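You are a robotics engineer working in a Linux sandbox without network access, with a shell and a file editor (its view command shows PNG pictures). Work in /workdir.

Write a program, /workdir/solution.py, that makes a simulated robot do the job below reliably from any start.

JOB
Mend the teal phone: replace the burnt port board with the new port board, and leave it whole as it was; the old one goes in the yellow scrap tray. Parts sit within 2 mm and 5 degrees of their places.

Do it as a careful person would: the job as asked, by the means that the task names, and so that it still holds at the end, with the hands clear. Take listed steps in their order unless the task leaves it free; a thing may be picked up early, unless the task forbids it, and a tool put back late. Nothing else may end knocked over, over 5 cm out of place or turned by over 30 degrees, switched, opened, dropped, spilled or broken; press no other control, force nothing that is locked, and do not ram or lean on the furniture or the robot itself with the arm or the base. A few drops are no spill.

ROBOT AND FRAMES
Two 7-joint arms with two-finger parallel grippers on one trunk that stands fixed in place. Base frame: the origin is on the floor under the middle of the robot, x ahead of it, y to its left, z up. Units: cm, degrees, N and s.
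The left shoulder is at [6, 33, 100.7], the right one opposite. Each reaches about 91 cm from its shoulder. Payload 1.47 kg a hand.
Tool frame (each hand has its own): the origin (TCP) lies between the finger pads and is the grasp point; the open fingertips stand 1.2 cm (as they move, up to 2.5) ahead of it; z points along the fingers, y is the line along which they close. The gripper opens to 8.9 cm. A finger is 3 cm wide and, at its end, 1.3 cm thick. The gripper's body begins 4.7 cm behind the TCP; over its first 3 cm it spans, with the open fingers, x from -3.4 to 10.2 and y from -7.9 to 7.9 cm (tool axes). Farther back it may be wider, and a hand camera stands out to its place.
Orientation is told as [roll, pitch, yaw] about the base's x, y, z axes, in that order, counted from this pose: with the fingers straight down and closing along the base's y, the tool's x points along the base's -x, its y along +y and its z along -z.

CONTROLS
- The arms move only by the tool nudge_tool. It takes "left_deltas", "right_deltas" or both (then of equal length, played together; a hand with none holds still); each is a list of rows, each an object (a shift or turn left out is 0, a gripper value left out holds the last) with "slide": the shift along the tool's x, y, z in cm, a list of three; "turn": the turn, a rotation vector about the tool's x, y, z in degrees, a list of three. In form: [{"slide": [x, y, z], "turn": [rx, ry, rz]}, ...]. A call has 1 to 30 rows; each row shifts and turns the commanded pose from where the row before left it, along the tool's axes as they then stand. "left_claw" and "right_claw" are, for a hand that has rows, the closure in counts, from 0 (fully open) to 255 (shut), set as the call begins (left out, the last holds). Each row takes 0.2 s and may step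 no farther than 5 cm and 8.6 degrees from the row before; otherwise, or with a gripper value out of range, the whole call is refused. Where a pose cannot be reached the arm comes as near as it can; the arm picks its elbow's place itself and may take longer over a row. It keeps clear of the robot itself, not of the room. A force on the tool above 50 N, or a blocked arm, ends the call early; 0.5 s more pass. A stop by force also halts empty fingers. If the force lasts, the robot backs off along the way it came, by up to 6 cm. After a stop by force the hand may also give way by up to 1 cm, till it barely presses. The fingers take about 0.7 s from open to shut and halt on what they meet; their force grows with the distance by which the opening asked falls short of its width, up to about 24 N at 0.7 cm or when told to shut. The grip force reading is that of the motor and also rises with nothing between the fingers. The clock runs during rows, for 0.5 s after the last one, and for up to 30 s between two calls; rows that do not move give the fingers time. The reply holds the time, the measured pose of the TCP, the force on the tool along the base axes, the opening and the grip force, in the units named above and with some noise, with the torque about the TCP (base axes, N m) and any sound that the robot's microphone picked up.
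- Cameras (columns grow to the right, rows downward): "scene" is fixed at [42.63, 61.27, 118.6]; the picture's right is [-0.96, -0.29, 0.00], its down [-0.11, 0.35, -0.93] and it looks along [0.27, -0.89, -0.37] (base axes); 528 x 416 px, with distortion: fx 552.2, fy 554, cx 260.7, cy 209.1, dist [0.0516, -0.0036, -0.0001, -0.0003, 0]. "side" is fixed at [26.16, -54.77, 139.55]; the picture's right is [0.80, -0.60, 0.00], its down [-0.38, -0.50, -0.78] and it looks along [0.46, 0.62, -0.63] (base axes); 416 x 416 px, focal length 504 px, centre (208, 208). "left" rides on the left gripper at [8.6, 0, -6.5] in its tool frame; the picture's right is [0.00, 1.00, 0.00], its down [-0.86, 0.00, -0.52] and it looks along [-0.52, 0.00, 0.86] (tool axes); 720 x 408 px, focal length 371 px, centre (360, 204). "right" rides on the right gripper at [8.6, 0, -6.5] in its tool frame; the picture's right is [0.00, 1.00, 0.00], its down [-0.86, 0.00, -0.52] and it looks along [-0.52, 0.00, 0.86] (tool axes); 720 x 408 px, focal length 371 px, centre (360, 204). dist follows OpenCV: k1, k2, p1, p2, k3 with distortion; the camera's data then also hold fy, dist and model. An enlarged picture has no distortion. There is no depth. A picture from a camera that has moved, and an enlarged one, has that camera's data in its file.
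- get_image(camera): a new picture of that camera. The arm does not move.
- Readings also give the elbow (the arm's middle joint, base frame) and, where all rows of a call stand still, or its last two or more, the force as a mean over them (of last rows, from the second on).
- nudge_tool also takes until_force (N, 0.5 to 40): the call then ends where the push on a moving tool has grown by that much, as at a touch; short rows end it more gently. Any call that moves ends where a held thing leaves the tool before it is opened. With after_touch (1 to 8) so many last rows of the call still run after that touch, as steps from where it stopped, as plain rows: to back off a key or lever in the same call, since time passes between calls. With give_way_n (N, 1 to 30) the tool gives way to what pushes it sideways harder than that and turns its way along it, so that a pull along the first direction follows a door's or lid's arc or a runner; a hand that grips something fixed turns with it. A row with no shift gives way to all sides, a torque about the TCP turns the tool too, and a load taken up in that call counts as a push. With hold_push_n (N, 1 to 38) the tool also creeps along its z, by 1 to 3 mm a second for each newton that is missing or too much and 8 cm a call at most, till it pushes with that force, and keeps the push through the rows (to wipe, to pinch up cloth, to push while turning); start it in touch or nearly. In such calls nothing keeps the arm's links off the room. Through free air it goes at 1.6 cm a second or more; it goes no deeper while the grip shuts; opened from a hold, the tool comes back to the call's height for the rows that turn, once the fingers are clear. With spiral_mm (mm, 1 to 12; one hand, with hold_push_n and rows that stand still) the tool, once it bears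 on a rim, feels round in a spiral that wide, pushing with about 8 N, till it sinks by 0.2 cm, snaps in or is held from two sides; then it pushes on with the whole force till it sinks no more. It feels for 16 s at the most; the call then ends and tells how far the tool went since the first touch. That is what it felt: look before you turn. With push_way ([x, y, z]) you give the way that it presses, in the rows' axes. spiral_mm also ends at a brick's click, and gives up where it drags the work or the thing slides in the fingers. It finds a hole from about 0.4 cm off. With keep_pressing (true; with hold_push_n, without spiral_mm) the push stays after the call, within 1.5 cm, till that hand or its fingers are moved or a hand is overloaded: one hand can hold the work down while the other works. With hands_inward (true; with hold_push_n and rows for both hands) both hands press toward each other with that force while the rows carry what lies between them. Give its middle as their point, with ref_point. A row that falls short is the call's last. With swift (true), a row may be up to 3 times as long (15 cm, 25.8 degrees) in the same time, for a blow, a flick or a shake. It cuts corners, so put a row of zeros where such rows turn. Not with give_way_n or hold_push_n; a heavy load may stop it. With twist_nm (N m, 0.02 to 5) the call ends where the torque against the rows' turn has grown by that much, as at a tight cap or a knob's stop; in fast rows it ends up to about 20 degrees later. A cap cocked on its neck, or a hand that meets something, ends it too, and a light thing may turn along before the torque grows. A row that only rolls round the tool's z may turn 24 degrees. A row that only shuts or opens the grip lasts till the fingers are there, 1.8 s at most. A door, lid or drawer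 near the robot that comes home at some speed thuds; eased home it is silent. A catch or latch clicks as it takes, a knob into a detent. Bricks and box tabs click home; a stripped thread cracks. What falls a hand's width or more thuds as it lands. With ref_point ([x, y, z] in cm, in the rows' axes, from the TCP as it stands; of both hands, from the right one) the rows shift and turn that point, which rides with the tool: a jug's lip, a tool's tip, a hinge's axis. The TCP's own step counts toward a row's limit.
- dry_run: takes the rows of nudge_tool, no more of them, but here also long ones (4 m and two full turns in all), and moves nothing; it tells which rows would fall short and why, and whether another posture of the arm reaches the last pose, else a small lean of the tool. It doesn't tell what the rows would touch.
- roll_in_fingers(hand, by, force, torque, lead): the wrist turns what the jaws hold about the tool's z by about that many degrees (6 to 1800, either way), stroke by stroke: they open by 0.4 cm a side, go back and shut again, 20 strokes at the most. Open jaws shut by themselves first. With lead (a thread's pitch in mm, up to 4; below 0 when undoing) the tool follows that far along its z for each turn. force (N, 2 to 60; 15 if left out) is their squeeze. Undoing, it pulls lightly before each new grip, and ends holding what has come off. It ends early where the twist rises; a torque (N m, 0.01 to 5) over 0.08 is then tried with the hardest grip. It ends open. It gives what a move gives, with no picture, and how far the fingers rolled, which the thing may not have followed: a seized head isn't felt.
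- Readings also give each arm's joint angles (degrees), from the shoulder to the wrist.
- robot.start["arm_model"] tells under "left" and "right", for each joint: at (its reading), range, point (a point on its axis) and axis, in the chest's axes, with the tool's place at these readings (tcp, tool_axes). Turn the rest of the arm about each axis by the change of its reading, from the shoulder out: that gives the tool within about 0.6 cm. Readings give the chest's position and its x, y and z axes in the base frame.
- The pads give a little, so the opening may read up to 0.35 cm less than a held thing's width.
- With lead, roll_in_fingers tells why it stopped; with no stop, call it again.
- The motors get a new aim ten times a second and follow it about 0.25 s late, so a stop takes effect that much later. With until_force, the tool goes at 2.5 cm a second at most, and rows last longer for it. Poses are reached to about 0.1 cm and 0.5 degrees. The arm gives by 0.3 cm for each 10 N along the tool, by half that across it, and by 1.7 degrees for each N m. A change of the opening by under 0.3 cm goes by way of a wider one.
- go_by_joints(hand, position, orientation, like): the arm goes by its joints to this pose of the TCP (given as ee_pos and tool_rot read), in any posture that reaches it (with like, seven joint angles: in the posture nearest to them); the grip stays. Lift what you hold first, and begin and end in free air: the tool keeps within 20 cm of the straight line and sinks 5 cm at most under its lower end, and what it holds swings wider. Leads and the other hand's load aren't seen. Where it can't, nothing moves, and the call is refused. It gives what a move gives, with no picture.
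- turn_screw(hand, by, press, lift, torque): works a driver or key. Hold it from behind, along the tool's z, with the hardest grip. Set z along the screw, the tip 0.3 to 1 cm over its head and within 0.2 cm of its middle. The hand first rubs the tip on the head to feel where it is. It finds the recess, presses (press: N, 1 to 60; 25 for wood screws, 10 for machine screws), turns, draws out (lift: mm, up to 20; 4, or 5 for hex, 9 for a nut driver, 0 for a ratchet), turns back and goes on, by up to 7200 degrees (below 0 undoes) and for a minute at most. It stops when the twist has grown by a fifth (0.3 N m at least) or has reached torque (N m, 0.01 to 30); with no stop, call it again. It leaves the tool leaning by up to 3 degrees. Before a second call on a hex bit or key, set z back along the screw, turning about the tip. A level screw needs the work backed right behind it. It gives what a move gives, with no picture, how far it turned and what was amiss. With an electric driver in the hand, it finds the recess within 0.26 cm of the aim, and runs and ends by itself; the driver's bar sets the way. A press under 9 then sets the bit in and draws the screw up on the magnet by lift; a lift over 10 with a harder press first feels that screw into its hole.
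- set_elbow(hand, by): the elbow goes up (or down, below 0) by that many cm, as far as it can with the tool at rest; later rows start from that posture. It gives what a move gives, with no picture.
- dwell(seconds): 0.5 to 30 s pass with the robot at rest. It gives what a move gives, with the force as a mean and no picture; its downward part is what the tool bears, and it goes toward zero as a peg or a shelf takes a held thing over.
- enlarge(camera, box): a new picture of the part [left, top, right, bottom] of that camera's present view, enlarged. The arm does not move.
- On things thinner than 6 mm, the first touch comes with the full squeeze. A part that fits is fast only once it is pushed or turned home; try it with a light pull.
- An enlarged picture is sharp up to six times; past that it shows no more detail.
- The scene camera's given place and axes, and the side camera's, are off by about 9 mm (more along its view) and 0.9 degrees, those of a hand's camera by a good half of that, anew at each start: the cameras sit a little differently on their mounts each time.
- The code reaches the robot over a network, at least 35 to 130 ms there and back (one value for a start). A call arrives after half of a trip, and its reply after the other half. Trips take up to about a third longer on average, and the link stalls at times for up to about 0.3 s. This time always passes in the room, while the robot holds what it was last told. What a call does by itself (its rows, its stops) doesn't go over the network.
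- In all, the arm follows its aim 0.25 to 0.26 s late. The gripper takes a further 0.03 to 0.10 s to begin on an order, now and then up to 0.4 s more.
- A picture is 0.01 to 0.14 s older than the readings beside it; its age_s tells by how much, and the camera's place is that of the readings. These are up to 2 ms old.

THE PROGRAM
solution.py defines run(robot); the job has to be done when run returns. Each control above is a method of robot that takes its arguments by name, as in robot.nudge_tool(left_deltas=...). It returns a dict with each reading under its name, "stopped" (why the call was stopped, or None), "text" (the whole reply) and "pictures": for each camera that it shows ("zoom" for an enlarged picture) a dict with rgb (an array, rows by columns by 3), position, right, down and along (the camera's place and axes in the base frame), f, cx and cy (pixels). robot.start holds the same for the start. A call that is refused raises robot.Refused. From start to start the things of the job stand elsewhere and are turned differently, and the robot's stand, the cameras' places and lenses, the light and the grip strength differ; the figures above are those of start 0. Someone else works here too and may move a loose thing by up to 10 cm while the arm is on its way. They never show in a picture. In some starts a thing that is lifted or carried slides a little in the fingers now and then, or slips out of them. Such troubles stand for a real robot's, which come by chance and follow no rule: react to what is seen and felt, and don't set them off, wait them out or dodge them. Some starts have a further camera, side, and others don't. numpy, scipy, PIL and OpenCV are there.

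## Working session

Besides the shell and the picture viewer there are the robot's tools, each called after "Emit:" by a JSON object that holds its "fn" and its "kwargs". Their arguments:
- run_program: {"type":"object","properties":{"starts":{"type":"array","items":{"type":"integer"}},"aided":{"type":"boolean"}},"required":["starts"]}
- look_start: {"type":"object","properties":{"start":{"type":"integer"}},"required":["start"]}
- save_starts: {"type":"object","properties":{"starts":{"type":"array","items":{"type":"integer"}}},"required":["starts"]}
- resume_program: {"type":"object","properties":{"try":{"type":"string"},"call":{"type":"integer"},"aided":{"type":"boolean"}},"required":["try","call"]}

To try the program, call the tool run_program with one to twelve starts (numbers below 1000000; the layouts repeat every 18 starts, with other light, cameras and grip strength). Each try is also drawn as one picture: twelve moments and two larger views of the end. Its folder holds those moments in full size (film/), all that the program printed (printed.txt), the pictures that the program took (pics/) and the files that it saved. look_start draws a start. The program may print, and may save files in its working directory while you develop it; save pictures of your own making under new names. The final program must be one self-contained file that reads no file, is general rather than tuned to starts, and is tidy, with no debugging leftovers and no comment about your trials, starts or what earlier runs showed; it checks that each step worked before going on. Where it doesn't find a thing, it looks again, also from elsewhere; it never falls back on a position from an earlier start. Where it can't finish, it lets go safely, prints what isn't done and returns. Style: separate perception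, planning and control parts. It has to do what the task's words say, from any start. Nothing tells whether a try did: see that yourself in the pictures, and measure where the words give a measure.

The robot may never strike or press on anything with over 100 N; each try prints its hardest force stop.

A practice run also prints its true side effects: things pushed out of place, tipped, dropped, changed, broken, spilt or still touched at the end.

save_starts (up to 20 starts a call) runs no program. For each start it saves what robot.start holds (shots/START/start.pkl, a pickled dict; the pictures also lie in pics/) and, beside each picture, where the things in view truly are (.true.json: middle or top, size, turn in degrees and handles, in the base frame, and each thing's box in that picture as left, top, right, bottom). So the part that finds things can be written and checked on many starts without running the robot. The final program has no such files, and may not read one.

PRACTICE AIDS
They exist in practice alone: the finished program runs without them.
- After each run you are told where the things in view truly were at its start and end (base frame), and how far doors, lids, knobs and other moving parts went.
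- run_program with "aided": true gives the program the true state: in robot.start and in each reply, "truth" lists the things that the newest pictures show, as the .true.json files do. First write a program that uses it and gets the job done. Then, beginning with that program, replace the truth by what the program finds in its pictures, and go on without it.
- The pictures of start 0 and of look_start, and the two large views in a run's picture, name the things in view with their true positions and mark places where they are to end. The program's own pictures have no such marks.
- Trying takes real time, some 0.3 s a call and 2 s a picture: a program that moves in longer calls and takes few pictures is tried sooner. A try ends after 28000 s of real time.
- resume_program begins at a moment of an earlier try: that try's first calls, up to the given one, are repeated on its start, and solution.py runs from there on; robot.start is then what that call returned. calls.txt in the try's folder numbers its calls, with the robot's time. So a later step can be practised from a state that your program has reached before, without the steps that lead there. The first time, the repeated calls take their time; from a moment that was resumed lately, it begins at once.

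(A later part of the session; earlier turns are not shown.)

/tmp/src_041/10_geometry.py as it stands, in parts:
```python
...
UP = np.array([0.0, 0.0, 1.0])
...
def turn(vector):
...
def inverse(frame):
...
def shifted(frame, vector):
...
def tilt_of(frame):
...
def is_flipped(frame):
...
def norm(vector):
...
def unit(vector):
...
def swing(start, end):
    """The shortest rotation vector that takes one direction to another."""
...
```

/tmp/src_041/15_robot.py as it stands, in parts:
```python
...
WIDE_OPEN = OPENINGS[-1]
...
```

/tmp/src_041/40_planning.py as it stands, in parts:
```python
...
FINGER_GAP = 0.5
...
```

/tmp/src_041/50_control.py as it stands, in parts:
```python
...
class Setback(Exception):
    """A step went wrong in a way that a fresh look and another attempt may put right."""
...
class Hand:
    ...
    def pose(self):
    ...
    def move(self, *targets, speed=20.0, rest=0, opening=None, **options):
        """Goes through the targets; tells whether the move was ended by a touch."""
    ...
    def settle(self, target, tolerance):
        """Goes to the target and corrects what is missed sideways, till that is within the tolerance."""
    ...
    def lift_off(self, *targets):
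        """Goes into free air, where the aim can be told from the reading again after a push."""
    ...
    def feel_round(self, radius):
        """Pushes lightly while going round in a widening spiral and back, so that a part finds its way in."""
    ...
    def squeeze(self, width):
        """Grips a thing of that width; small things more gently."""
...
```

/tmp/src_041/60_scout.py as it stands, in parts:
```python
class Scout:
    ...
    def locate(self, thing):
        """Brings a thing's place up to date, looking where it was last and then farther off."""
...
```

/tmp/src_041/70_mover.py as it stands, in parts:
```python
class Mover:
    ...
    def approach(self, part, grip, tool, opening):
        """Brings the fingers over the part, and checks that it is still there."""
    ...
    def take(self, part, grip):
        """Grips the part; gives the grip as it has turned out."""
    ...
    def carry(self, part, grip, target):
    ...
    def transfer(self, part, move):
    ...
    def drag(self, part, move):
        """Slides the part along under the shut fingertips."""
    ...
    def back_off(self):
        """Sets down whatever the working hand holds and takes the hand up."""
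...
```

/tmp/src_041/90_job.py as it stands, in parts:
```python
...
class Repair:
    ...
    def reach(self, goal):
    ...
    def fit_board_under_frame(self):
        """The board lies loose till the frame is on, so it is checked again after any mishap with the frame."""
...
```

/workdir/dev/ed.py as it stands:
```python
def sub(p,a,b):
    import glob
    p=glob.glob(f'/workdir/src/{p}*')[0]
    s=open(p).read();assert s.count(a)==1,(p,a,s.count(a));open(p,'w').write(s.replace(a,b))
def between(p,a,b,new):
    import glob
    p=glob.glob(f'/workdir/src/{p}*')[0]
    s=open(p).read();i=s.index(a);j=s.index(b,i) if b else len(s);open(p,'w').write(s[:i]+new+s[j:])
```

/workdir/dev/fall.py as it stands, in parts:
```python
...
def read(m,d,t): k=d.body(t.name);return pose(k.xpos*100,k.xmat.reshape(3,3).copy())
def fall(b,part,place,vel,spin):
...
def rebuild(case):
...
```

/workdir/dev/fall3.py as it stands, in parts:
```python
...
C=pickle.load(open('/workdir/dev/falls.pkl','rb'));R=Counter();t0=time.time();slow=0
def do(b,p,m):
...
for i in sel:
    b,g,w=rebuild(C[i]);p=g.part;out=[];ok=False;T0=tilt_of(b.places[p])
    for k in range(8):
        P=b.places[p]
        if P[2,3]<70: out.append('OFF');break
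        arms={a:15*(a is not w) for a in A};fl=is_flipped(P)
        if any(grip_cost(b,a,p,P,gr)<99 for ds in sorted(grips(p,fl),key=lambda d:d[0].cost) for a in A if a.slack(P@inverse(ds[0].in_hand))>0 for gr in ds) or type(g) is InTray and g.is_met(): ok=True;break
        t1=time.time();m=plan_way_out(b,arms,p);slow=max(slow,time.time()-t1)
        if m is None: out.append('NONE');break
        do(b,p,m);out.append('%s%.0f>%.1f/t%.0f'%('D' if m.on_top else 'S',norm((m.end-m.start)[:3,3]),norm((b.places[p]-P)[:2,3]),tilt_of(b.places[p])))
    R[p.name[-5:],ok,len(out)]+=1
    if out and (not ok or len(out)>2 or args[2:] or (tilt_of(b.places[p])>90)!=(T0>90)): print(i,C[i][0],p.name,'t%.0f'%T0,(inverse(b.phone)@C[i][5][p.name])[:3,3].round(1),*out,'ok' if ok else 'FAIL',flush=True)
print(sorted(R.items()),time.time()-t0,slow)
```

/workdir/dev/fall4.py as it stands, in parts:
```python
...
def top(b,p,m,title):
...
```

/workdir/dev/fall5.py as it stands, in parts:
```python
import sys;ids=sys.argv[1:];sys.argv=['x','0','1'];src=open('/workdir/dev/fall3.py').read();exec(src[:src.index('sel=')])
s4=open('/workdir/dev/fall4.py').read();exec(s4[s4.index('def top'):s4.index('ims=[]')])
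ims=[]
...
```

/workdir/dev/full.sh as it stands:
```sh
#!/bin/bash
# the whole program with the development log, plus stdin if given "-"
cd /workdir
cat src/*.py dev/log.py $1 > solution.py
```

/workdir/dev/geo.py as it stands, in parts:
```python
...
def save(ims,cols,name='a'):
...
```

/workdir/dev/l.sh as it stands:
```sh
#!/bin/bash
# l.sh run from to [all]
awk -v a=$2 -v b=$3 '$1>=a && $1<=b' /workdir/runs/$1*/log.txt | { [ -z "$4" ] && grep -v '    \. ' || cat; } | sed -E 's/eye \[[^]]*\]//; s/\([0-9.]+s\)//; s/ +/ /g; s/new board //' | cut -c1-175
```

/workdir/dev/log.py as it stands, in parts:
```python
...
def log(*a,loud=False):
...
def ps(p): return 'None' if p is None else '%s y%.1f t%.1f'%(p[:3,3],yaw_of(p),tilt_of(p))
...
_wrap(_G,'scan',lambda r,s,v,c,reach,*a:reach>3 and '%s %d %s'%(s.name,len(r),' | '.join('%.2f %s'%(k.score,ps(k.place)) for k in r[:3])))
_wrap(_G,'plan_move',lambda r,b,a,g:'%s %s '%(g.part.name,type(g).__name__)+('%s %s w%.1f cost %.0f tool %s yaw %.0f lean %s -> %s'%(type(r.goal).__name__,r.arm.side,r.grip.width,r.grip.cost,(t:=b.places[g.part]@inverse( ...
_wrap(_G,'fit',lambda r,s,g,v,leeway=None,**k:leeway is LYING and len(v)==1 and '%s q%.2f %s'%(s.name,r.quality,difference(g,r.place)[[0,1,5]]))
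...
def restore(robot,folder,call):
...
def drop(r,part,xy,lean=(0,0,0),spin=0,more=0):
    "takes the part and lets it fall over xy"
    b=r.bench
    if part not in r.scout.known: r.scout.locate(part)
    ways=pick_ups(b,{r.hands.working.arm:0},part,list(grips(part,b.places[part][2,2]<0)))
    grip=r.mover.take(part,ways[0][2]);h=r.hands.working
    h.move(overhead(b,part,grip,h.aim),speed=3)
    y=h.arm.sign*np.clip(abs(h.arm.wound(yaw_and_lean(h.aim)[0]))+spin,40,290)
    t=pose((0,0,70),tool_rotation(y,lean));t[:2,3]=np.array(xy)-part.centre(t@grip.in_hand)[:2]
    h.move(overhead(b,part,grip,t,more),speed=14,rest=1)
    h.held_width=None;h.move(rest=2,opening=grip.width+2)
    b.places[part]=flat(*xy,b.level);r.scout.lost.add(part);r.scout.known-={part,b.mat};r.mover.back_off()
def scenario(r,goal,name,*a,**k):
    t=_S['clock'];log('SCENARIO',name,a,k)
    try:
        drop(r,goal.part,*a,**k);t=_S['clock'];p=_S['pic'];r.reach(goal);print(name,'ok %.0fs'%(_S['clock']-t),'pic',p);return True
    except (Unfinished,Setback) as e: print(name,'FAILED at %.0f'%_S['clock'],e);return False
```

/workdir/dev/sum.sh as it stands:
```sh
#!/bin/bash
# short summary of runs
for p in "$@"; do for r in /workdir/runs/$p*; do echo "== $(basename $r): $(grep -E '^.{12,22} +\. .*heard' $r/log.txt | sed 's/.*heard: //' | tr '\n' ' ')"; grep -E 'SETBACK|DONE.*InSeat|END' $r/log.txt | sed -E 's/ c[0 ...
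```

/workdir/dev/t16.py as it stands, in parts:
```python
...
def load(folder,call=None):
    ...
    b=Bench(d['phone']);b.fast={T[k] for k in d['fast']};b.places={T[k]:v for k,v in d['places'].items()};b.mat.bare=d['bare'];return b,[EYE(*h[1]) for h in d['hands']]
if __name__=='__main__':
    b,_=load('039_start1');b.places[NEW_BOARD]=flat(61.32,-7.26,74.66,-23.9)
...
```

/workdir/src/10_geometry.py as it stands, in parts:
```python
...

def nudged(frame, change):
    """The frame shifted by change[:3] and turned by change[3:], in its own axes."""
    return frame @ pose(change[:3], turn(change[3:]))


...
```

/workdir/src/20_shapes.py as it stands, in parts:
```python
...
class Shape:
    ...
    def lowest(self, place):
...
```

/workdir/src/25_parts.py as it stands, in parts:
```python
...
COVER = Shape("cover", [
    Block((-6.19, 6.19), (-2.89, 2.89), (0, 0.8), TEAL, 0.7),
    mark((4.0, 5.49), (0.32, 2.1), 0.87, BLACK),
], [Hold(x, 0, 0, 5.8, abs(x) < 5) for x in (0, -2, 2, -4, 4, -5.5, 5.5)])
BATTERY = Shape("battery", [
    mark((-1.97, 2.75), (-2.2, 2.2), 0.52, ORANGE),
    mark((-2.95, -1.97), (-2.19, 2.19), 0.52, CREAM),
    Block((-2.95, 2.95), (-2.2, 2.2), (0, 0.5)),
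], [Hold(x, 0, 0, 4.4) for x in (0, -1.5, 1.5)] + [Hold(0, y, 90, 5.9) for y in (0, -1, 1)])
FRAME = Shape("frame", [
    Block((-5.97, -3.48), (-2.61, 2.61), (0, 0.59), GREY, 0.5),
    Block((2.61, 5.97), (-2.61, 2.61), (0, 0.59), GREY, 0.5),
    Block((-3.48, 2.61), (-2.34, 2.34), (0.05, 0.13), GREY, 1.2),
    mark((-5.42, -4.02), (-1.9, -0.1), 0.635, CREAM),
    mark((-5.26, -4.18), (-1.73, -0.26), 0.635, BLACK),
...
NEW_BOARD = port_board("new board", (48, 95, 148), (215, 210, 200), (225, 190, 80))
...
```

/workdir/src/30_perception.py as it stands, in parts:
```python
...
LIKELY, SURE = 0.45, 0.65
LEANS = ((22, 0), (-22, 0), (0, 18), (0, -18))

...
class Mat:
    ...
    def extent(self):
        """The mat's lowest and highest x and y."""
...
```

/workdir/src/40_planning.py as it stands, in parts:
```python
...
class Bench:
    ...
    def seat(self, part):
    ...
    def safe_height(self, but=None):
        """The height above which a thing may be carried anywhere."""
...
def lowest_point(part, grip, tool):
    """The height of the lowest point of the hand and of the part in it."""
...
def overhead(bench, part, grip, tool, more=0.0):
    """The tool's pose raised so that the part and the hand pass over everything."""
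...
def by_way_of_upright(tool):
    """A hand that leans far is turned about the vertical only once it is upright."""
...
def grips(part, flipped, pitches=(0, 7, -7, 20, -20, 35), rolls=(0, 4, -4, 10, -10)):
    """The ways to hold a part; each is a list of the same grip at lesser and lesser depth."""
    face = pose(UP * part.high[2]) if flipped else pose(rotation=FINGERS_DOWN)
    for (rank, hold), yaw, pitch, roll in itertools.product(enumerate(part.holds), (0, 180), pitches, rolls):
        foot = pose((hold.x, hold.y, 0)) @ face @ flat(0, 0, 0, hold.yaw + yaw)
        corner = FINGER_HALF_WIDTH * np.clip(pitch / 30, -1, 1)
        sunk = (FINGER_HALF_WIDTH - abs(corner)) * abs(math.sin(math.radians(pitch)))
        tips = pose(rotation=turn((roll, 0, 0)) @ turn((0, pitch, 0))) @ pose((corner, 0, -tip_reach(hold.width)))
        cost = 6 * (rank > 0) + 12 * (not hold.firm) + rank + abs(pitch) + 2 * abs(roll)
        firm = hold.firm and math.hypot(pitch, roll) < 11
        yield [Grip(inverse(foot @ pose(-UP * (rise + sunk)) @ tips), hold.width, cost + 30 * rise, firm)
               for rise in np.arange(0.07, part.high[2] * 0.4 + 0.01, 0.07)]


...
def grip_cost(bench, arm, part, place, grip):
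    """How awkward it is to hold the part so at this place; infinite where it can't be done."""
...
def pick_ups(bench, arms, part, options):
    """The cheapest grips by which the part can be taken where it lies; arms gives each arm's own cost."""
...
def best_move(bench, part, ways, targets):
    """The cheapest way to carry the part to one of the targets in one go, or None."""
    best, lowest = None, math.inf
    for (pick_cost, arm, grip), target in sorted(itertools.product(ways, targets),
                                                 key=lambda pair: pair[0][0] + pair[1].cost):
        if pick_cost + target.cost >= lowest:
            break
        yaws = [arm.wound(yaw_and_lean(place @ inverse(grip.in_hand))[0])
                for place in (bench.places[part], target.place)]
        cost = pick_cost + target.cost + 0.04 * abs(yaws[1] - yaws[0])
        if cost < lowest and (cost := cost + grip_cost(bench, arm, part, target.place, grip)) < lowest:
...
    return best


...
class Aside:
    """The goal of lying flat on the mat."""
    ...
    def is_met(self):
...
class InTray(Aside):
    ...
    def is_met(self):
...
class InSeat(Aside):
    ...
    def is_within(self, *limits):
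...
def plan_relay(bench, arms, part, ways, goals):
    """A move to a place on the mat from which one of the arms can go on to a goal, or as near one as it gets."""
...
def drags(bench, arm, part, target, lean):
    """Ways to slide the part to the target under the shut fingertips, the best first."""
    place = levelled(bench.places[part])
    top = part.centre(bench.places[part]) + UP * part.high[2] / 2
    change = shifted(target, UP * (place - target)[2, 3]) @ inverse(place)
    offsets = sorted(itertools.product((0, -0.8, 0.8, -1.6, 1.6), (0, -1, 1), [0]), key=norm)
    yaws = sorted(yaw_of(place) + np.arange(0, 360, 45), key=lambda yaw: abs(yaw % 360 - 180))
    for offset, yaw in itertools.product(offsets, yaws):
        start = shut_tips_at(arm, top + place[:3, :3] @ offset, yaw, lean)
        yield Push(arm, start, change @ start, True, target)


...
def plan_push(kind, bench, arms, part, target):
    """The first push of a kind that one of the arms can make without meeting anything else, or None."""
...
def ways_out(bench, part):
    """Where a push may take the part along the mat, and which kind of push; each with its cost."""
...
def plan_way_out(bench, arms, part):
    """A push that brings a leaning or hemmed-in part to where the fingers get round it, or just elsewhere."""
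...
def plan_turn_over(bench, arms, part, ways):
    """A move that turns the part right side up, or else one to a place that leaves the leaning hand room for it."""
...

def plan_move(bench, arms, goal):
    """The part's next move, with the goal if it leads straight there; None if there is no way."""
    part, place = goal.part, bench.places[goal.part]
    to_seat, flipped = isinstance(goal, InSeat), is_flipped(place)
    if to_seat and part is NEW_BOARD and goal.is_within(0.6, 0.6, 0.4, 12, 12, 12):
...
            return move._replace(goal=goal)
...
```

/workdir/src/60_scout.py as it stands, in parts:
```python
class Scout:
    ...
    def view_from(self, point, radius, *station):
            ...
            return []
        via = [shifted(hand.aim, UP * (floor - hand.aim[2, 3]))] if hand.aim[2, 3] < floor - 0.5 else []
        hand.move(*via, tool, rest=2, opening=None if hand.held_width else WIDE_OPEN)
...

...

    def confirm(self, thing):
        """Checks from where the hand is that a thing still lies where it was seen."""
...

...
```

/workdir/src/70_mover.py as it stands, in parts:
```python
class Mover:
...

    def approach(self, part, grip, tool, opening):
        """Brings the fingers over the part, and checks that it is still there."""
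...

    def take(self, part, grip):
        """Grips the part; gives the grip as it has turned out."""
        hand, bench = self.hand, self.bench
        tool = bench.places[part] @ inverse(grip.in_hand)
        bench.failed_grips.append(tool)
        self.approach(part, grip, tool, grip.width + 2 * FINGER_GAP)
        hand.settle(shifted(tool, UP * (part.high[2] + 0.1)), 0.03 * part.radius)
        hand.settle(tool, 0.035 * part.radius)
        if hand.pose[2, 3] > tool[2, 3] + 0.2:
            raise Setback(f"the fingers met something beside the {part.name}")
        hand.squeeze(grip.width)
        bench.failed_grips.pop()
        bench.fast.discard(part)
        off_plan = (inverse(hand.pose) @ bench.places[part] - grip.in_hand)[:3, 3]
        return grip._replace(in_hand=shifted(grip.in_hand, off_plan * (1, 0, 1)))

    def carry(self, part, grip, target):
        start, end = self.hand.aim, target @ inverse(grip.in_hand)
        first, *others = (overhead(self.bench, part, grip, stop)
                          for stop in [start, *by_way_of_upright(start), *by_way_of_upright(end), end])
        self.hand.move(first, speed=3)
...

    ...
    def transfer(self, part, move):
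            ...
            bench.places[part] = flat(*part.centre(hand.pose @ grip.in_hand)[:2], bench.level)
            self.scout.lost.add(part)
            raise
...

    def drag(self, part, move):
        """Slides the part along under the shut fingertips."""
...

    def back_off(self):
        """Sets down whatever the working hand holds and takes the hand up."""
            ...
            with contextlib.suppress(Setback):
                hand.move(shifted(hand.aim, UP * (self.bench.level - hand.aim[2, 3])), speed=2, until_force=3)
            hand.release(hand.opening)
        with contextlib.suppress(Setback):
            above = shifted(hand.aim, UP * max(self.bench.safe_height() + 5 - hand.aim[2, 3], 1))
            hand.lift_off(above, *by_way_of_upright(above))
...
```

View /workdir/pics/a.png

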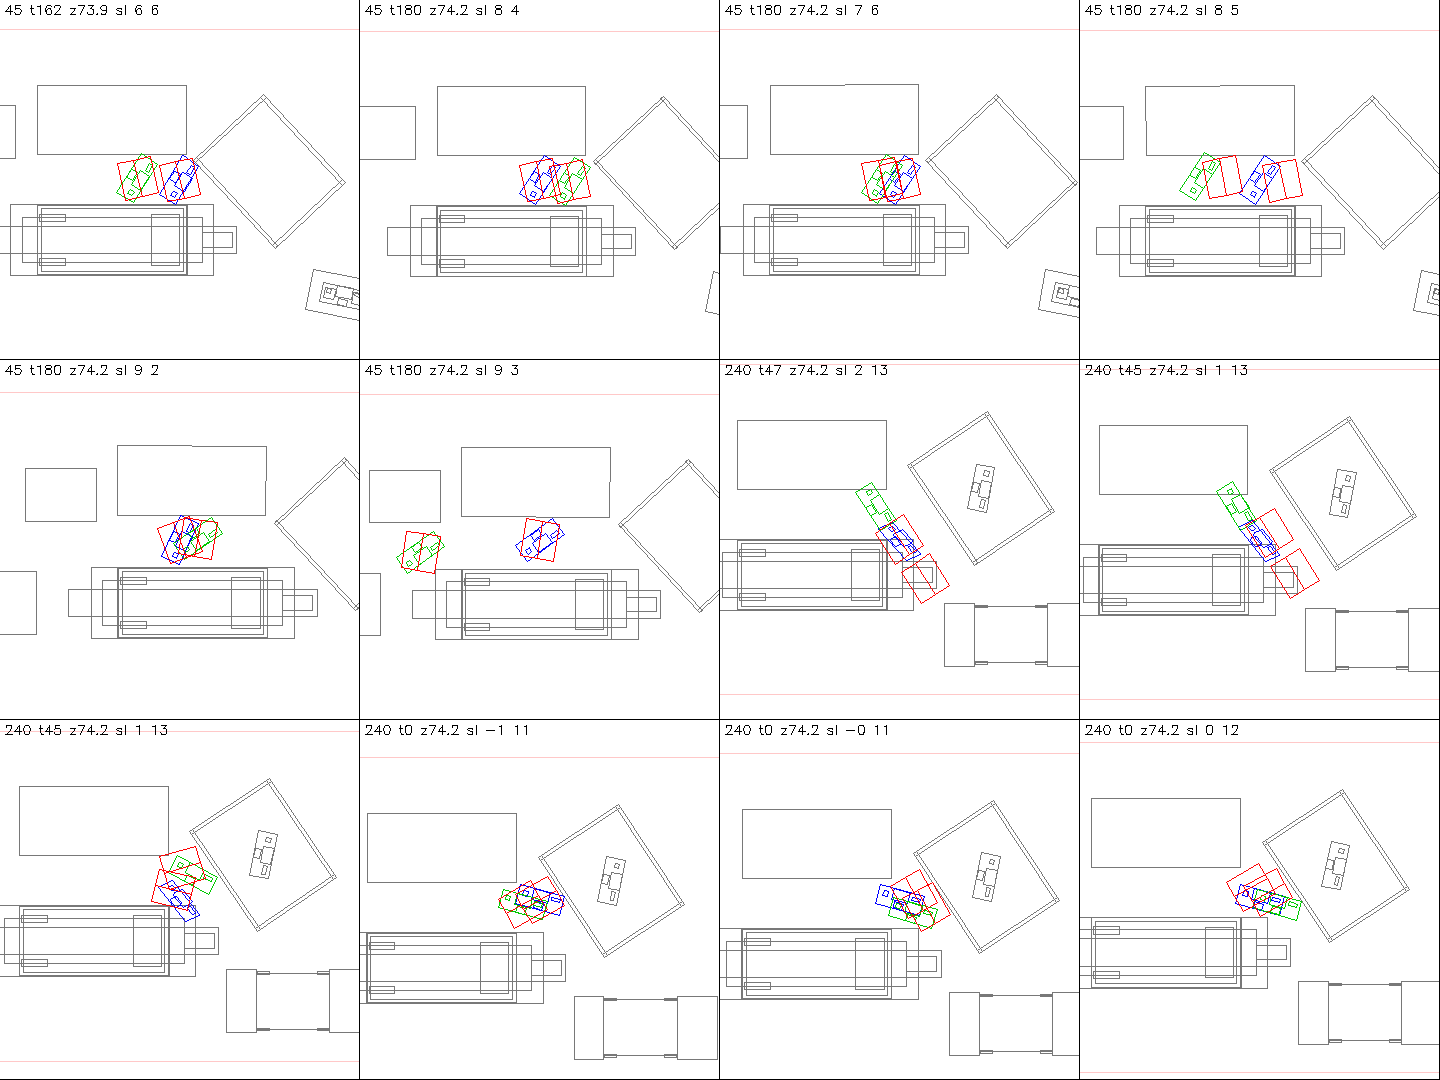

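```bash
cd /workdir; cat > /tmp/e.py <<'E'
import sys;sys.path.insert(0,'/workdir/dev')
from ed import *
between('70','    def approach(','    def carry(','''    def take(self, part, grip):
        """Grips the part; gives the grip as it has turned out."""
        hand, bench = self.hand, self.bench
        tool = bench.places[part] @ inverse(grip.in_hand)
        bench.failed_grips.append(tool)
        stops = [overhead(bench, part, grip, stop, more=2.5) for stop in by_way_of_upright(tool) + [tool]]
        hand.move(*stops, shifted(stops[-1], -2 * UP), rest=1, opening=grip.width + 2 * FINGER_GAP)
        if part not in bench.fast:
            self.scout.confirm(part)
        hand.settle(shifted(tool, UP * (part.high[2] + 0.1)), 0.03 * part.radius)
        hand.settle(tool, 0.035 * part.radius)
        if hand.pose[2, 3] > tool[2, 3] + 0.2:
            raise Setback(f"the fingers met something beside the {part.name}")
        hand.squeeze(grip.width)
        bench.failed_grips.pop()
        bench.fast.discard(part)
        off_plan = (inverse(hand.pose) @ bench.places[part] - grip.in_hand)[:3, 3]
        return grip._replace(in_hand=shifted(grip.in_hand, off_plan * (1, 0, 1)))

''')
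between('70','    def drag(','    def back_off(','''    def push(self, part, move):
        """Slides the part along with the shut fingers, under their tips or ahead of them."""
        hand, bench = self.hand, self.bench
        bench.pushes.append(move)
        above = at_height(move.start, bench.safe_height() + 3.5)
        hand.move(shifted(above, 2 * UP), above, rest=1, opening=WIDE_OPEN)
        self.scout.confirm(part)
        hand.move(rest=4, opening=0)
        hand.move(shifted(move.start, -UP * 0.8 * move.on_top), speed=1.5, until_force=2)
        how = {"hold_push_n": 3} if move.on_top else {"until_force": 6}
        hand.move(at_height(move.end, hand.aim[2, 3]), speed=1.5, rest=1, **how)
        bench.places[part] = move.target
        if move.goal:
            hand.feel_round(0.3)
        else:
            self.scout.lose(part)
        hand.lift_off(at_height(hand.aim, above[2, 3] + 1))

    def make(self, part, move):
        self.scout.known -= {part, self.bench.mat}
        self.push(part, move) if isinstance(move, Push) else self.transfer(part, move)

''')
sub('70','self.scout.lost.add(part)','self.scout.lose(part)')
sub('70','hand.move(shifted(hand.aim, UP * (self.bench.level - hand.aim[2, 3])), speed=2','hand.move(at_height(hand.aim, self.bench.level), speed=2')
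sub('70','above = shifted(hand.aim, UP * max(self.bench.safe_height() + 5 - hand.aim[2, 3], 1))','above = at_height(hand.aim, max(self.bench.safe_height() + 5, hand.aim[2, 3] + 1))')
sub('60','[shifted(hand.aim, UP * (floor - hand.aim[2, 3]))]','[at_height(hand.aim, floor)]')
sub('60','''    def confirm(self''','''    def lose(self, part):
        """Notes that a part may be anywhere and any way up, and may have shifted other loose things."""
        self.lost.add(part)
        self.known &= self.bench.fast

    def confirm(self''')
sub('10','''def nudged(''','''def at_height(frame, z):
    return pose((*frame[:2, 3], z), frame[:3, :3])


def nudged(''')
sub('40','change = shifted(target, UP * (place - target)[2, 3]) @ inverse(place)','change = at_height(target, place[2, 3]) @ inverse(place)')
sub('30','LEANS = ((22, 0), (-22, 0), (0, 18), (0, -18))','LEANS = ((22, 0), (-22, 0), (0, 18), (0, -18), (48, 0), (-48, 0), (0, 42), (0, -42))')
s=open('/workdir/dev/log.py').read()
s=s.replace("ps(r.target)) if r else 'NONE'))","ps(r.target)) if isinstance(r,Carry) else '%s %s %s -> %s'%('drag' if r.on_top else 'shove',r.arm.side,ps(r.start),ps(r.end)) if r else 'NONE'))")
s=s.replace("def scenario(r,goal,name,*a,**k):\n","def scenario(r,goal,name,*a,**k):\n    r.scout.known.discard(r.bench.mat)\n")
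s=s.replace("grip=r.mover.take(part,ways[0][2]);h=r.hands.working","""for _ in range(3):
        try: grip=r.mover.take(part,ways[0][2]);break
        except Setback: r.mover.back_off();r.scout.locate(part);ways=pick_ups(b,{r.hands.working.arm:0},part,list(grips(part,b.places[part][2,2]<0)))
    h=r.hands.working""")
open('/workdir/dev/log.py','w').write(s)
E
python3 /tmp/e.py; python3 - <<'E'
import pickle
for f in ('041_start24','041_start33','041_start30'):
    S=pickle.load(open(f'/workdir/runs/{f}/states.pkl','rb'));print(f,list(S))
E
cat > /tmp/x.py <<'E'
def run(robot):
    r=restore(robot,'041_start24',193 if 0 else CALL);r.scout.known.discard(FRAME)
    r.reach(Aside(r.bench,FRAME));log('END')
CALL=205
E
grep -n 'advance\|SETBACK' runs/041_start24/log.txt | cut -c1-80 | tail -5; sed -n 198,206p runs/041_start24/calls.txt | cut -c1-100
```

```text
041_start24 [24, 34, 40, 55, 61, 76, 82, 124, 130, 158, 167, 173, 181, 187, 193, 201, 221, 237, 253, 269, 285, 301, 317, 333, 349, 365]
041_start33 [24, 34, 40, 55, 61, 75, 81, 120, 126, 155, 161, 164, 185, 191, 206, 212, 227, 233]
041_start30 [24, 34, 40, 55, 61, 75, 81, 122, 128, 152, 158, 161, 181, 187, 202, 208, 221, 227]
161: 279.6 c173 p50 advance DONE new board InSeat [ 0.04  0.01  0.1   0.    0.  
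170: 293.1 c180 p51 SETBACK in advance the fingers missed the part
176: 302.9 c187 p54 advance DONE frame Aside  (1.7s)
181: 313.2 c193 p57 advance DONE new board InSeat [ 0.03  0.05  0.04 -0.    0.  
190: 325.0 c200 p58 SETBACK in advance the part slipped out of the fingers
198 321.3 s nudge_tool
199 323.0 s nudge_tool
200 325.0 s nudge_tool
201 326.4 s nudge_tool
202 330.1 s nudge_tool
203 330.2 s get_image
204 331.5 s nudge_tool
205 331.6 s get_image
206 335.4 s nudge_tool
```

```bash
cd /workdir; cat > /tmp/x.py <<'E'
def run(robot):
    r=restore(robot,'041_start24',201)
    r.reach(Aside(r.bench,FRAME));r.scout.known.discard(NEW_BOARD);r.fit_board_under_frame();log('END')
E
dev/full.sh /tmp/x.py
```

```text
(no output)
```

Emit:
{"fn": "resume_program", "kwargs": {"try": "041_start24", "call": 201, "aided": true}}

```text
start 24: the program crashed; ended at 349 s after 14 calls; force stops 0; side effects: none; picture: runs/042_start24/film.png
truly, at the start (base frame, cm): new port board middle [61.0, -20.5, 75.6], turned 23.0 degrees; teal back cover middle [68.0, 1.0, 76.8], turned -90.0 degrees; scrap top [74.6, -12.2, 74.6], turned -158.0 degrees; board rest middle [61.0, -20.5, 74.8], turned -67.0 degrees; orange phone middle [64.0, -41.0, 74.6], turned -86.0 degrees; new phone screen middle [79.0, -42.0, 75.6], turned 90.0 degrees; yellow scrap tray middle [74.6, -12.2, 75.1], turned -158.0 degrees; screen rest middle [79.0, -42.0, 74.8], turned -90.0 degrees; screen press middle [67.5, -61.0, 76.5], turned -90.0 degrees
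truly, at the end (base frame, cm): new port board middle [68.0, 6.0, 76.6], turned -90.0 degrees; grey speaker frame middle [62.4, -6.5, 75.0], turned -78.0 degrees; orange phone battery middle [60.8, 3.1, 74.5], turned -180.0 degrees; teal back cover middle [68.1, 19.9, 74.6], turned -90.0 degrees; burnt port board middle [74.5, -12.0, 74.8], turned -68.0 degrees; scrap top [74.6, -12.2, 74.6], turned -158.0 degrees; yellow scrap tray middle [74.6, -12.2, 75.1], turned -158.0 degrees; phone leaflet middle [99.9, 1.0, 87.3], turned -90.0 degrees; board rest middle [61.0, -20.5, 74.8], turned -67.0 degrees; orange phone middle [64.0, -41.0, 74.6], turned -86.0 degrees
Traceback (most recent call last):
  File "solution.py", line 1593, in run
    r.reach(Aside(r.bench,FRAME));r.scout.known.discard(NEW_BOARD);r.fit_board_under_frame();log('END')
    ~~~~~~~^^^^^^^^^^^^^^^^^^^^^^
  File "solution.py", line 1462, in reach
    if not any(self.attempt(goal) for _ in range(self.ATTEMPTS)):
           ~~~^^^^^^^^^^^^^^^^^^^^^^^^^^^^^^^^^^^^^^^^^^^^^^^^^^
  File "solution.py", line 1462, in <genexpr>
    if not any(self.attempt(goal) for _ in range(self.ATTEMPTS)):
               ~~~~~~~~~~~~^^^^^^
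  File "solution.py", line 1455, in attempt
    return any(self.advance(goal) for _ in range(self.MOVES))
  File "solution.py", line 1455, in <genexpr>
    return any(self.advance(goal) for _ in range(self.MOVES))
               ~~~~~~~~~~~~^^^^^^
  File "solution.py", line 1556, in _advance
    return _adv(s,g)
  File "solution.py", line 1525, in g
    try: r=f(*a,**k)
           ~^^^^^^^^
  File "solution.py", line 1442, in advance
    raise Unfinished(f"no way was found to bring the {part.name} {goal.words}")
<run_path>.Unfinished: no way was found to bring the frame onto the mat
```

```bash
cd /workdir; dev/l.sh 042 0 2000
```

```text
 329.2 c205 p2 scan frame 6 0.37 [62.31 -7.14 74.79] y90.0 t180.0 | 0.32 [54.34 3.01 76.94] y90.0 t180.0 | 0.31 [54.34 -4.96 76.94] y90.0 t180.0 
 339.0 c211 p5 identify frame q0.88 [62.48 -6.55 74.67] y-78.0 t10.4 TRUE [62.4, -6.5, 75.0] y-78 t11 
 339.0 c211 p5 plan_move frame Aside NONE 
 348.9 c215 p7 plan_move frame Aside NONE 
```

```bash
cd /workdir/dev; cat > t17.py <<'E'
exec(open('t16.py').read().split("if __name__")[0])
s4=open('/workdir/dev/fall4.py').read();exec(s4[s4.index('def top'):s4.index('ims=[]')])
b,_=load('041_start24',221);p=FRAME
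P=b.places[p];print(P,b.mat.extent(),p.lowest(P))
b.places[p]=P=pose((62.48,-6.55,74.67),turn(swing(UP,unit((-.176,-.037,.98))))@turn(UP*-78));print(tilt_of(P),p.lowest(P))
arms={a:15*(a is not A[0]) for a in A}
print(len(pick_ups(b,arms,p,list(grips(p,False)))))
W=list(ways_out(b,p));print(len(W),sum(k is shoves for _,k,_ in W))
t=time.time();m=plan_way_out(b,arms,p);print(m and m.on_top,time.time()-t)
save([top(b,p,m,'')],1)
E
python3 t17.py
```

```text
[[ 0.209  0.978  0.    60.776]
 [-0.978  0.209  0.    -6.456]
 [ 0.    -0.     1.    74.144]
 [ 0.     0.     0.     1.   ]] [[ 57.497 -27.02 ]
 [ 84.997  28.98 ]] 74.14446248666565
10.399066738724875 74.19648533666872
35
44 5
True 0.5188848972320557
```

```bash
cd /workdir; cat > /tmp/e.py <<'E'
import sys;sys.path.insert(0,'/workdir/dev')
from ed import *
sub('40','firm = hold.firm and math.hypot(pitch, roll) < 11','firm = hold.firm and abs(pitch) < 10 and not roll')
sub('40','''        if cost < lowest and (cost := cost + grip_cost(bench, arm, part, target.place, grip)) < lowest:
            best, lowest = Carry(arm, grip, target.place), cost
''','''        if cost < lowest:
            overhang = part.lowest(target.place) - lowest_point(part, grip, target.place @ inverse(grip.in_hand))
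            place = shifted(target.place, UP * 1.1 * overhang)
            if (cost := cost + 10 * overhang + grip_cost(bench, arm, part, place, grip)) < lowest:
                best, lowest = Carry(arm, grip, place), cost
''')
between('40','def plan_move(','','''def plan_carry(bench, arms, goal):
    """A way to take the part to its goal, or else nearer to it; None if there is none."""
    part, to_seat, flipped = goal.part, isinstance(goal, InSeat), is_flipped(bench.places[goal.part])
    ways = pick_ups(bench, arms, part, list(grips(part, flipped)))
    if not ways:
        return None
    if to_seat and flipped:
        return plan_turn_over(bench, arms, part, ways)
    targets = goal.targets({arm for _, arm, _ in ways})
    if move := best_move(bench, part, [way for way in ways if way[2].firm or not to_seat], targets):
        return move._replace(goal=goal)
    return plan_relay(bench, arms, part, ways, targets[:8]) if targets else None


def plan_move(bench, arms, goal):
    """The part's next move, with the goal if it leads straight there; None if there is no way."""
    part = goal.part
    if part is NEW_BOARD and goal.is_within(0.6, 0.6, 0.4, 12, 12, 12):
        if move := plan_push(drags, bench, arms, part, bench.seat(part)):
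            return move._replace(goal=goal)
    return plan_carry(bench, arms, goal) or plan_way_out(bench, arms, part)
''')
s=open('/workdir/dev/fall3.py').read()
a=s.index("    b,g,w=rebuild")
s=s[:a]+'''    b,g,w=rebuild(C[i]);p=g.part;out=[];ok=False;T0=tilt_of(b.places[p])
    for g in [Aside(b,p)]*(p is FRAME)+[g]:
      ok=False
      for k in range(10):
        P=b.places[p]
        if P[2,3]<70: out.append('OFF');break
        if g.is_met(): ok=True;break
        t1=time.time();m=plan_move(b,{a:15*(a is not w) for a in A},g);slow=max(slow,time.time()-t1)
        if m is None: out.append('NONE');break
        w=m.arm
        if isinstance(m,Push) and not m.goal:
            do(b,p,m);out.append('%s%.0f>%.1f/t%.0f'%('D' if m.on_top else 'S',norm((m.end-m.start)[:3,3]),norm((b.places[p]-P)[:2,3]),tilt_of(b.places[p])))
        elif m.goal and type(g) is InSeat: b.places[p]=m.target;b.fast.add(p);out.append('seat')
        else: fall(b,p,shifted(m.target,.03*UP),(0,0,0),(0,0,0));out.append('c(%.0f,%.0f)t%.0f'%(*m.target[:2,3],tilt_of(b.places[p])))
      if not ok: break
    R[ok,len(out)]+=1
    if not ok or len(out)>4 or args[2:] or T0>90: print(i,C[i][0],p.name,'t%.0f'%T0,(inverse(b.phone)@C[i][5][p.name])[:3,3].round(1),*out,'ok' if ok else 'FAIL',flush=True)
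print(sorted(R.items()),time.time()-t0,slow)
'''
open('/workdir/dev/fall3.py','w').write(s)
E
python3 /tmp/e.py; (timeout 570 python3 dev/fall3.py 0 2 > /tmp/a.txt 2>&1 & timeout 570 python3 dev/fall3.py 1 2 > /tmp/b.txt 2>&1; wait); cat /tmp/a.txt /tmp/b.txt | cut -c1-300
```

```text
16 0 new board t180 [ 7.5  4.7 -1.7] D2>0.0/t180 D3>2.2/t180 c(57,18)t0 seat ok
174 5 burnt board t33 [ 9.6  3.2 -1.7] D5>1.1/t96 S3>0.8/t0 D3>2.1/t0 D4>3.0/t0 c(73,-10)t0 ok
240 7 new board t47 [ 7.3  2.8 -0.9] S4>0.5/t45 S4>0.1/t45 D2>2.6/t0 D2>1.3/t0 D2>1.3/t0 D2>1.3/t0 D1>1.3/t0 D3>2.3/t0 D1>1.3/t0 D1>1.3/t0 FAIL
242 7 new board t0 [10.4  3.5 -2.2] NONE FAIL
272 8 new board t180 [ 5.8 -4.3 -1.7] D4>3.1/t180 c(52,-19)t0 seat ok
302 9 burnt board t167 [10.1  7.2 -1.6] c(76,-18)t180 ok
400 12 burnt board t180 [16.6  5.1 -1.3] ok
[((False, 1), 1), ((False, 10), 1), ((True, 0), 38), ((True, 1), 182), ((True, 2), 61), ((True, 3), 6), ((True, 4), 2), ((True, 5), 1)] 315.58724641799927 8.159609317779541
45 1 burnt board t162 [ 5.6  5.  -1.5] D3>3.2/t180 D2>2.3/t180 D1>1.3/t180 D5>4.4/t180 D1>1.3/t180 D10>8.6/t180 D3>3.1/t180 D7>6.1/t180 c(64,-7)t180 ok
205 6 burnt board t62 [ 2.1  3.1 -0.5] S2>0.0/t62 S2>0.0/t62 S2>0.0/t62 S2>0.0/t62 S2>0.0/t62 S2>0.0/t62 S2>0.0/t62 NONE FAIL
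403 12 burnt board t180 [ 5.1  5.8 -1.7] c(64,-18)t180 ok
[((False, 8), 1), ((True, 0), 26), ((True, 1), 192), ((True, 2), 62), ((True, 3), 9), ((True, 4), 1), ((True, 9), 1)] 301.1433644294739 7.93461012840271
```

```bash
cd /workdir; dev/full.sh /tmp/x.py
```

```text
(no output)
```

Emit:
{"fn": "resume_program", "kwargs": {"try": "041_start24", "call": 201, "aided": true}}

```text
start 24: the program ran to its end; ended at 432 s after 65 calls; force stops 0; side effects: none; picture: runs/043_start24/film.png
truly, at the start (base frame, cm): new port board middle [61.0, -20.5, 75.6], turned 23.0 degrees; teal back cover middle [68.0, 1.0, 76.8], turned -90.0 degrees; scrap top [74.6, -12.2, 74.6], turned -158.0 degrees; board rest middle [61.0, -20.5, 74.8], turned -67.0 degrees; orange phone middle [64.0, -41.0, 74.6], turned -86.0 degrees; new phone screen middle [79.0, -42.0, 75.6], turned 90.0 degrees; yellow scrap tray middle [74.6, -12.2, 75.1], turned -158.0 degrees; screen rest middle [79.0, -42.0, 74.8], turned -90.0 degrees; screen press middle [67.5, -61.0, 76.5], turned -90.0 degrees
truly, at the end (base frame, cm): new port board middle [68.0, 6.0, 76.6], turned -90.0 degrees; grey speaker frame middle [68.0, 1.0, 76.7], turned -90.0 degrees; orange phone battery middle [60.8, 3.1, 74.5], turned -180.0 degrees; teal back cover middle [68.1, 19.9, 74.6], turned -90.0 degrees; burnt port board middle [74.5, -12.0, 74.8], turned -68.0 degrees; scrap top [74.6, -12.2, 74.6], turned -158.0 degrees; yellow scrap tray middle [74.6, -12.2, 75.1], turned -158.0 degrees; board rest middle [61.0, -20.5, 74.8], turned -67.0 degrees; phone leaflet middle [99.9, 1.0, 87.3], turned -90.0 degrees; orange phone middle [64.0, -41.0, 74.6], turned -86.0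 degrees
```

```bash
cd /workdir; dev/l.sh 043 0 2000; dev/sum.sh 043
```

```text
 329.1 c205 p2 scan frame 6 0.38 [62.31 -7.14 74.79] y90.0 t180.0 | 0.38 [54.34 -4.96 76.94] y90.0 t180.0 | 0.31 [54.34 8.08 75.99] y90.0 t180.0 
 339.0 c211 p5 identify frame q0.89 [62.49 -6.56 74.69] y-78.0 t10.5 TRUE [62.4, -6.5, 75.0] y-78 t11 
 339.0 c211 p5 plan_move frame Aside Aside left w5.2 cost 30 tool [ 63.1 -10.98 77.32] yaw 281 lean [-18. -10.] -> [61. -7.02 74.46] y-90.1 t0.0 
 347.1 c215 p7 plan_move frame Aside Aside right w5.2 cost 30 tool [ 63.39 -12.11 76.96] yaw -78 lean [ 2. -6.] -> [ 70. -23.02 74.46] y179.9 t0.0 
 351.7 c216 p7 go_to left (34, 42, 103, 90) 
 354.1 c217 p7 go_to right (52, 20, 100, 90) 
 362.8 c223 p10 identify frame q0.90 [62.48 -6.56 74.71] y-77.7 t10.6 TRUE [62.4, -6.5, 75.0] y-78 t11 
 362.8 c223 p10 plan_move frame Aside Aside right w5.2 cost 30 tool [ 63.4 -12.1 77. ] yaw -78 lean [ 2. -6.] -> [ 70. -23.02 74.46] y179.9 t0.0 
 366.9 c225 p11 fit frame q0.87 [-0.01 0.01 0.05] 
 392.3 c240 p14 identify frame q0.85 [ 70.08 -22.95 74.22] y179.9 t0.0 TRUE [70.1, -23.0, 74.5] y180 t0 
 392.3 c240 p14 advance DONE frame Aside 
 400.7 c246 p17 identify q0.83 [67.98 6.01 76.34] y-90.0 t0.0 TRUE [68.0, 6.0, 76.6] y-90 t0 
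 400.7 c246 p17 advance DONE InSeat [-0.06 -0.03 -0.01 -0. 0. 0.11] 
 400.7 c246 p17 plan_move frame InSeat InSeat right w5.2 cost 2 tool [ 65.78 -22.94 76.54] yaw -180 lean [0. 0.] -> [68. 0.98 76.35] y-90.1 t0.0 
 404.9 c248 p18 fit frame q0.88 [-0.02 0.04 -0.09] 
 419.8 c258 p18 press [68. -3.28 78.7 ] F [-6.3, -4.3, 11.7] 
 419.8 c258 p18 seat frame clicked True miss [ 0.02 -0.04 0.02] 
 432.2 c266 p21 identify frame q0.92 [68. 0.97 76.39] y-90.1 t0.0 TRUE [68.0, 1.0, 76.7] y-90 t0 
 432.2 c266 p21 advance DONE frame InSeat [ 0.01 -0. 0.04 0. 0. 0.08] 
 432.2 c266 p21 END
== 043_start24: snap 
 400.7 new board [-0.06 -0.03 -0.01 -0. 0. 0.11] 
 432.2 frame [ 0.01 -0. 0.04 0. 0. 0.08] 
 432.2 END
```

```bash
cd /workdir; cat > dev/ex4.py <<'E'
def run(robot):
    r=restore(robot,FOLDER,CALL)
    for part,name,xy,k in SC:
        if not scenario(r,Aside(r.bench,part),name,xy,**k): break
    log('END')
E
cat > /tmp/sc.py <<'E'
FOLDER,CALL='041_start33',81
SC=[(COVER,'cover far',(61.3,11),{}),(COVER,'cover near',(54.7,10),{}),(FRAME,'frame far',(61.3,11),{}),(BATTERY,'bat near',(54.9,12),{}),(COVER,'cover tray',(66.3,-8),{}),(FRAME,'frame near',(54.9,10),dict(spin=8))]
E
cat /tmp/sc.py dev/ex4.py > /tmp/x.py; dev/full.sh /tmp/x.py; dev/l.sh 041_start33 0 170 | grep -E 'identify|go_to'
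```

```text
 5.0 c1 p0 go_to right (34, 42, 103, 90) 
 7.2 c2 p0 go_to left (52, 20, 100, 90) 
 11.0 c4 p1 identify cover q0.88 [57.67 11.64 76.58] y-90.7 t0.0 
 72.4 c40 p14 identify cover q0.91 [66.82 12.12 74.15] y-90.0 t0.0 
 106.9 c61 p19 identify battery q0.96 [66.9 23.87 74.19] y-90.1 t0.0 
 139.8 c81 p24 identify frame q0.87 [57.97 29.91 74.16] y-90.0 t0.0 
 151.6 c87 p27 identify scrap tray q0.71 [70.53 -7.97 74.19] y90.1 t0.0 
 158.8 c89 p27 go_to left (34, 42, 103, 90) 
 161.2 c90 p27 go_to right (52, 20, 100, 90) 
 165.8 c92 p28 identify cover q0.88 [67.1 11.68 74.48] y-90.4 t0.0 
```

Emit:
{"fn": "resume_program", "kwargs": {"try": "041_start33", "call": 81, "aided": true}}

```text
start 33: the program ran to its end; ended at 524 s after 233 calls; force stops 0; side effects: pc cover is still touched; picture: runs/044_start33/film.png
truly, at the start (base frame, cm): new port board middle [55.6, -3.9, 75.6], turned -27.0 degrees; teal back cover middle [58.0, 11.0, 76.8], turned -90.0 degrees; scrap top [70.5, -8.0, 74.6], turned -90.0 degrees; board rest middle [55.6, -3.9, 74.8], turned -117.0 degrees; yellow scrap tray middle [70.5, -8.0, 75.1], turned -90.0 degrees; orange phone middle [54.0, -31.0, 74.6], turned -86.0 degrees; new phone screen middle [69.0, -32.0, 75.6], turned 90.0 degrees; screen rest middle [69.0, -32.0, 74.8], turned -90.0 degrees
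truly, at the end (base frame, cm): new port board middle [55.6, -3.9, 75.6], turned -27.0 degrees; grey speaker frame middle [65.0, 7.4, 74.5], turned -87.0 degrees; orange phone battery middle [53.8, 27.1, 74.5], turned -90.0 degrees; teal back cover middle [66.5, -6.6, 78.5], turned -82.0 degrees; burnt port board middle [58.0, 16.0, 76.6], turned -90.0 degrees; scrap top [70.5, -8.0, 74.6], turned -90.0 degrees; yellow scrap tray middle [70.5, -8.0, 75.1], turned -90.0 degrees; board rest middle [55.6, -3.9, 74.8], turned -117.0 degrees; new phone screen middle [69.0, -32.0, 75.6], turned 90.0 degrees; screen rest middle [69.0, -32.0, 74.8], turned -90.0 degrees; screen carton middle [90.0, -20.0, 77.0], turned -88.0 degrees; phone leaflet middle [89.3, 10.3, 87.3], turned -91.0 degrees; orange phone middle [54.0, -31.0, 74.6], turned -86.0 degrees; screen press middle [57.5, -51.0, 76.5], turned -90.0 degrees
cover far ok 51s pic 1
cover near ok 50s pic 13
frame far ok 120s pic 25
bat near ok 52s pic 58
cover tray FAILED at 524 the left hand fell short
```

```bash
cd /workdir; dev/l.sh 044 0 2000 | grep -v ' fit \| scan '
```

```text
 0.0 c81 p0 SCENARIO cover far ((61.3, 11),) {}
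 167.9 c100 p6 identify cover q0.94 [61.15 10.79 75.76] y-88.5 t25.9 TRUE [61.3, 10.8, 76.1] y-89 t26 
 167.9 c100 p6 plan_move cover Aside Aside left w5.8 cost 19 tool [61.88 14.69 78.04] yaw 92 lean [ 2. 22.] -> [51. 21.01 74.5 ] y-89.9 t0.0 
 173.4 c104 p8 plan_move cover Aside Aside left w5.8 cost 19 tool [61.88 14.69 78.04] yaw 92 lean [ 2. 22.] -> [69. 11.01 74.5 ] y-89.9 t0.0 
 204.0 c122 p12 identify cover q0.91 [68.97 11. 74.17] y-90.3 t0.0 TRUE [69.0, 11.0, 74.6] y-90 t0 
 204.0 c122 p12 advance DONE cover Aside 
 204.0 c122 p12 SCENARIO cover near ((54.7, 10),) {}
 235.6 c141 p18 identify cover q0.91 [54.72 10.14 75.72] y-91.0 t25.3 TRUE [54.5, 10.1, 76.1] y-91 t26 
 235.6 c141 p18 plan_move cover Aside Aside left w5.8 cost 19 tool [53.98 14.03 78.01] yaw 268 lean [ 3. -21.] -> [69. 10.01 74.5 ] y-89.9 t0.0 
 241.7 c145 p20 plan_move cover Aside Aside left w5.8 cost 19 tool [53.98 14.03 78.01] yaw 268 lean [ 3. -21.] -> [67. 10.01 74.5 ] y-89.9 t0.0 
 270.8 c162 p24 identify cover q0.87 [67.01 9.95 74.16] y-90.1 t0.0 TRUE [67.0, 10.0, 74.6] y-90 t0 
 270.8 c162 p24 advance DONE cover Aside 
 270.8 c162 p24 SCENARIO frame far ((61.3, 11),) {}
 300.5 c181 p30 identify frame q0.86 [61.62 10.97 75.89] y-89.9 t32.6 TRUE [61.8, 11.0, 76.2] y-90 t33 
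 300.5 c181 p30 plan_move frame Aside shove left [57.47 10.95 78.81] y0.2 t180.0 -> [61.06 10.97 78.81] y0.2 t180.0 
 307.5 c185 p32 plan_move frame Aside shove left [57.47 10.95 78.81] y0.2 t180.0 -> [61.06 10.97 78.81] y0.2 t180.0 
 333.1 c201 p38 identify frame q0.87 [63.09 10.97 75.31] y-90.1 t25.1 TRUE [63.2, 11.0, 75.6] y-90 t25 
 333.1 c201 p38 plan_move frame Aside shove left [58.77 9.97 78.93] y-0.0 t180.0 -> [69.03 9.97 78.93] y-0.0 t180.0 
 338.4 c205 p40 plan_move frame Aside shove left [58.77 9.97 78.93] y-0.0 t180.0 -> [69.03 9.97 78.93] y-0.0 t180.0 
 368.4 c222 p46 identify frame q0.77 [63.34 10.89 74.67] y-90.0 t10.4 TRUE [63.4, 10.9, 75.0] y-90 t10 
 368.4 c222 p46 plan_move frame Aside drag left [63.39 10.89 77.71] y0.0 t180.0 -> [66.89 4.83 77.71] y0.0 t180.0 
 375.9 c226 p48 plan_move frame Aside drag left [63.39 10.89 77.71] y0.0 t180.0 -> [66.89 4.83 77.71] y0.0 t180.0 
 405.3 c242 p54 identify frame q0.81 [64.91 7.36 74.17] y-88.8 t0.0 TRUE [64.9, 7.4, 74.5] y-89 t0 
 405.3 c242 p54 advance DONE frame Aside 
 405.3 c242 p54 SCENARIO bat near ((54.9, 12),) {}
 415.7 c248 p57 identify battery q0.95 [66.87 23.99 74.2 ] y-89.9 t0.0 TRUE [66.9, 24.0, 74.5] y-90 t0 
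 446.4 c269 p63 identify battery q0.55 [55.12 11.92 76.41] y-90.0 t42.7 TRUE [54.0, 11.9, 75.8] y-90 t41 
 446.4 c269 p63 plan_move battery Aside Aside left w5.9 cost 11 tool [53.63 11.92 78.03] yaw 180 lean [ 0. -43.] -> [55. 27.01 74.21] y-89.9 t0.0 
 453.3 c273 p65 plan_move battery Aside Aside left w5.9 cost 11 tool [53.63 11.92 78.03] yaw 180 lean [ 0. -43.] -> [55. 27.01 74.21] y-89.9 t0.0 
 482.7 c291 p69 identify battery q0.96 [53.83 27.07 74.2 ] y-90.0 t0.0 TRUE [53.8, 27.1, 74.5] y-90 t0 
 482.7 c291 p69 advance DONE battery Aside 
 482.7 c291 p69 SCENARIO cover tray ((66.3, -8),) {}
 491.9 c297 p72 identify cover q0.89 [70.87 9.67 74.17] y-81.6 t0.0 TRUE [70.9, 9.7, 74.6] y-82 t0 
 503.1 c301 p72 go_to left (52, 20, 100, 90) 
 511.3 c307 p75 identify cover q0.94 [70.85 9.65 74.23] y-81.6 t0.0 TRUE [70.9, 9.7, 74.6] y-82 t0 
 524.0 c314 p76 END
```

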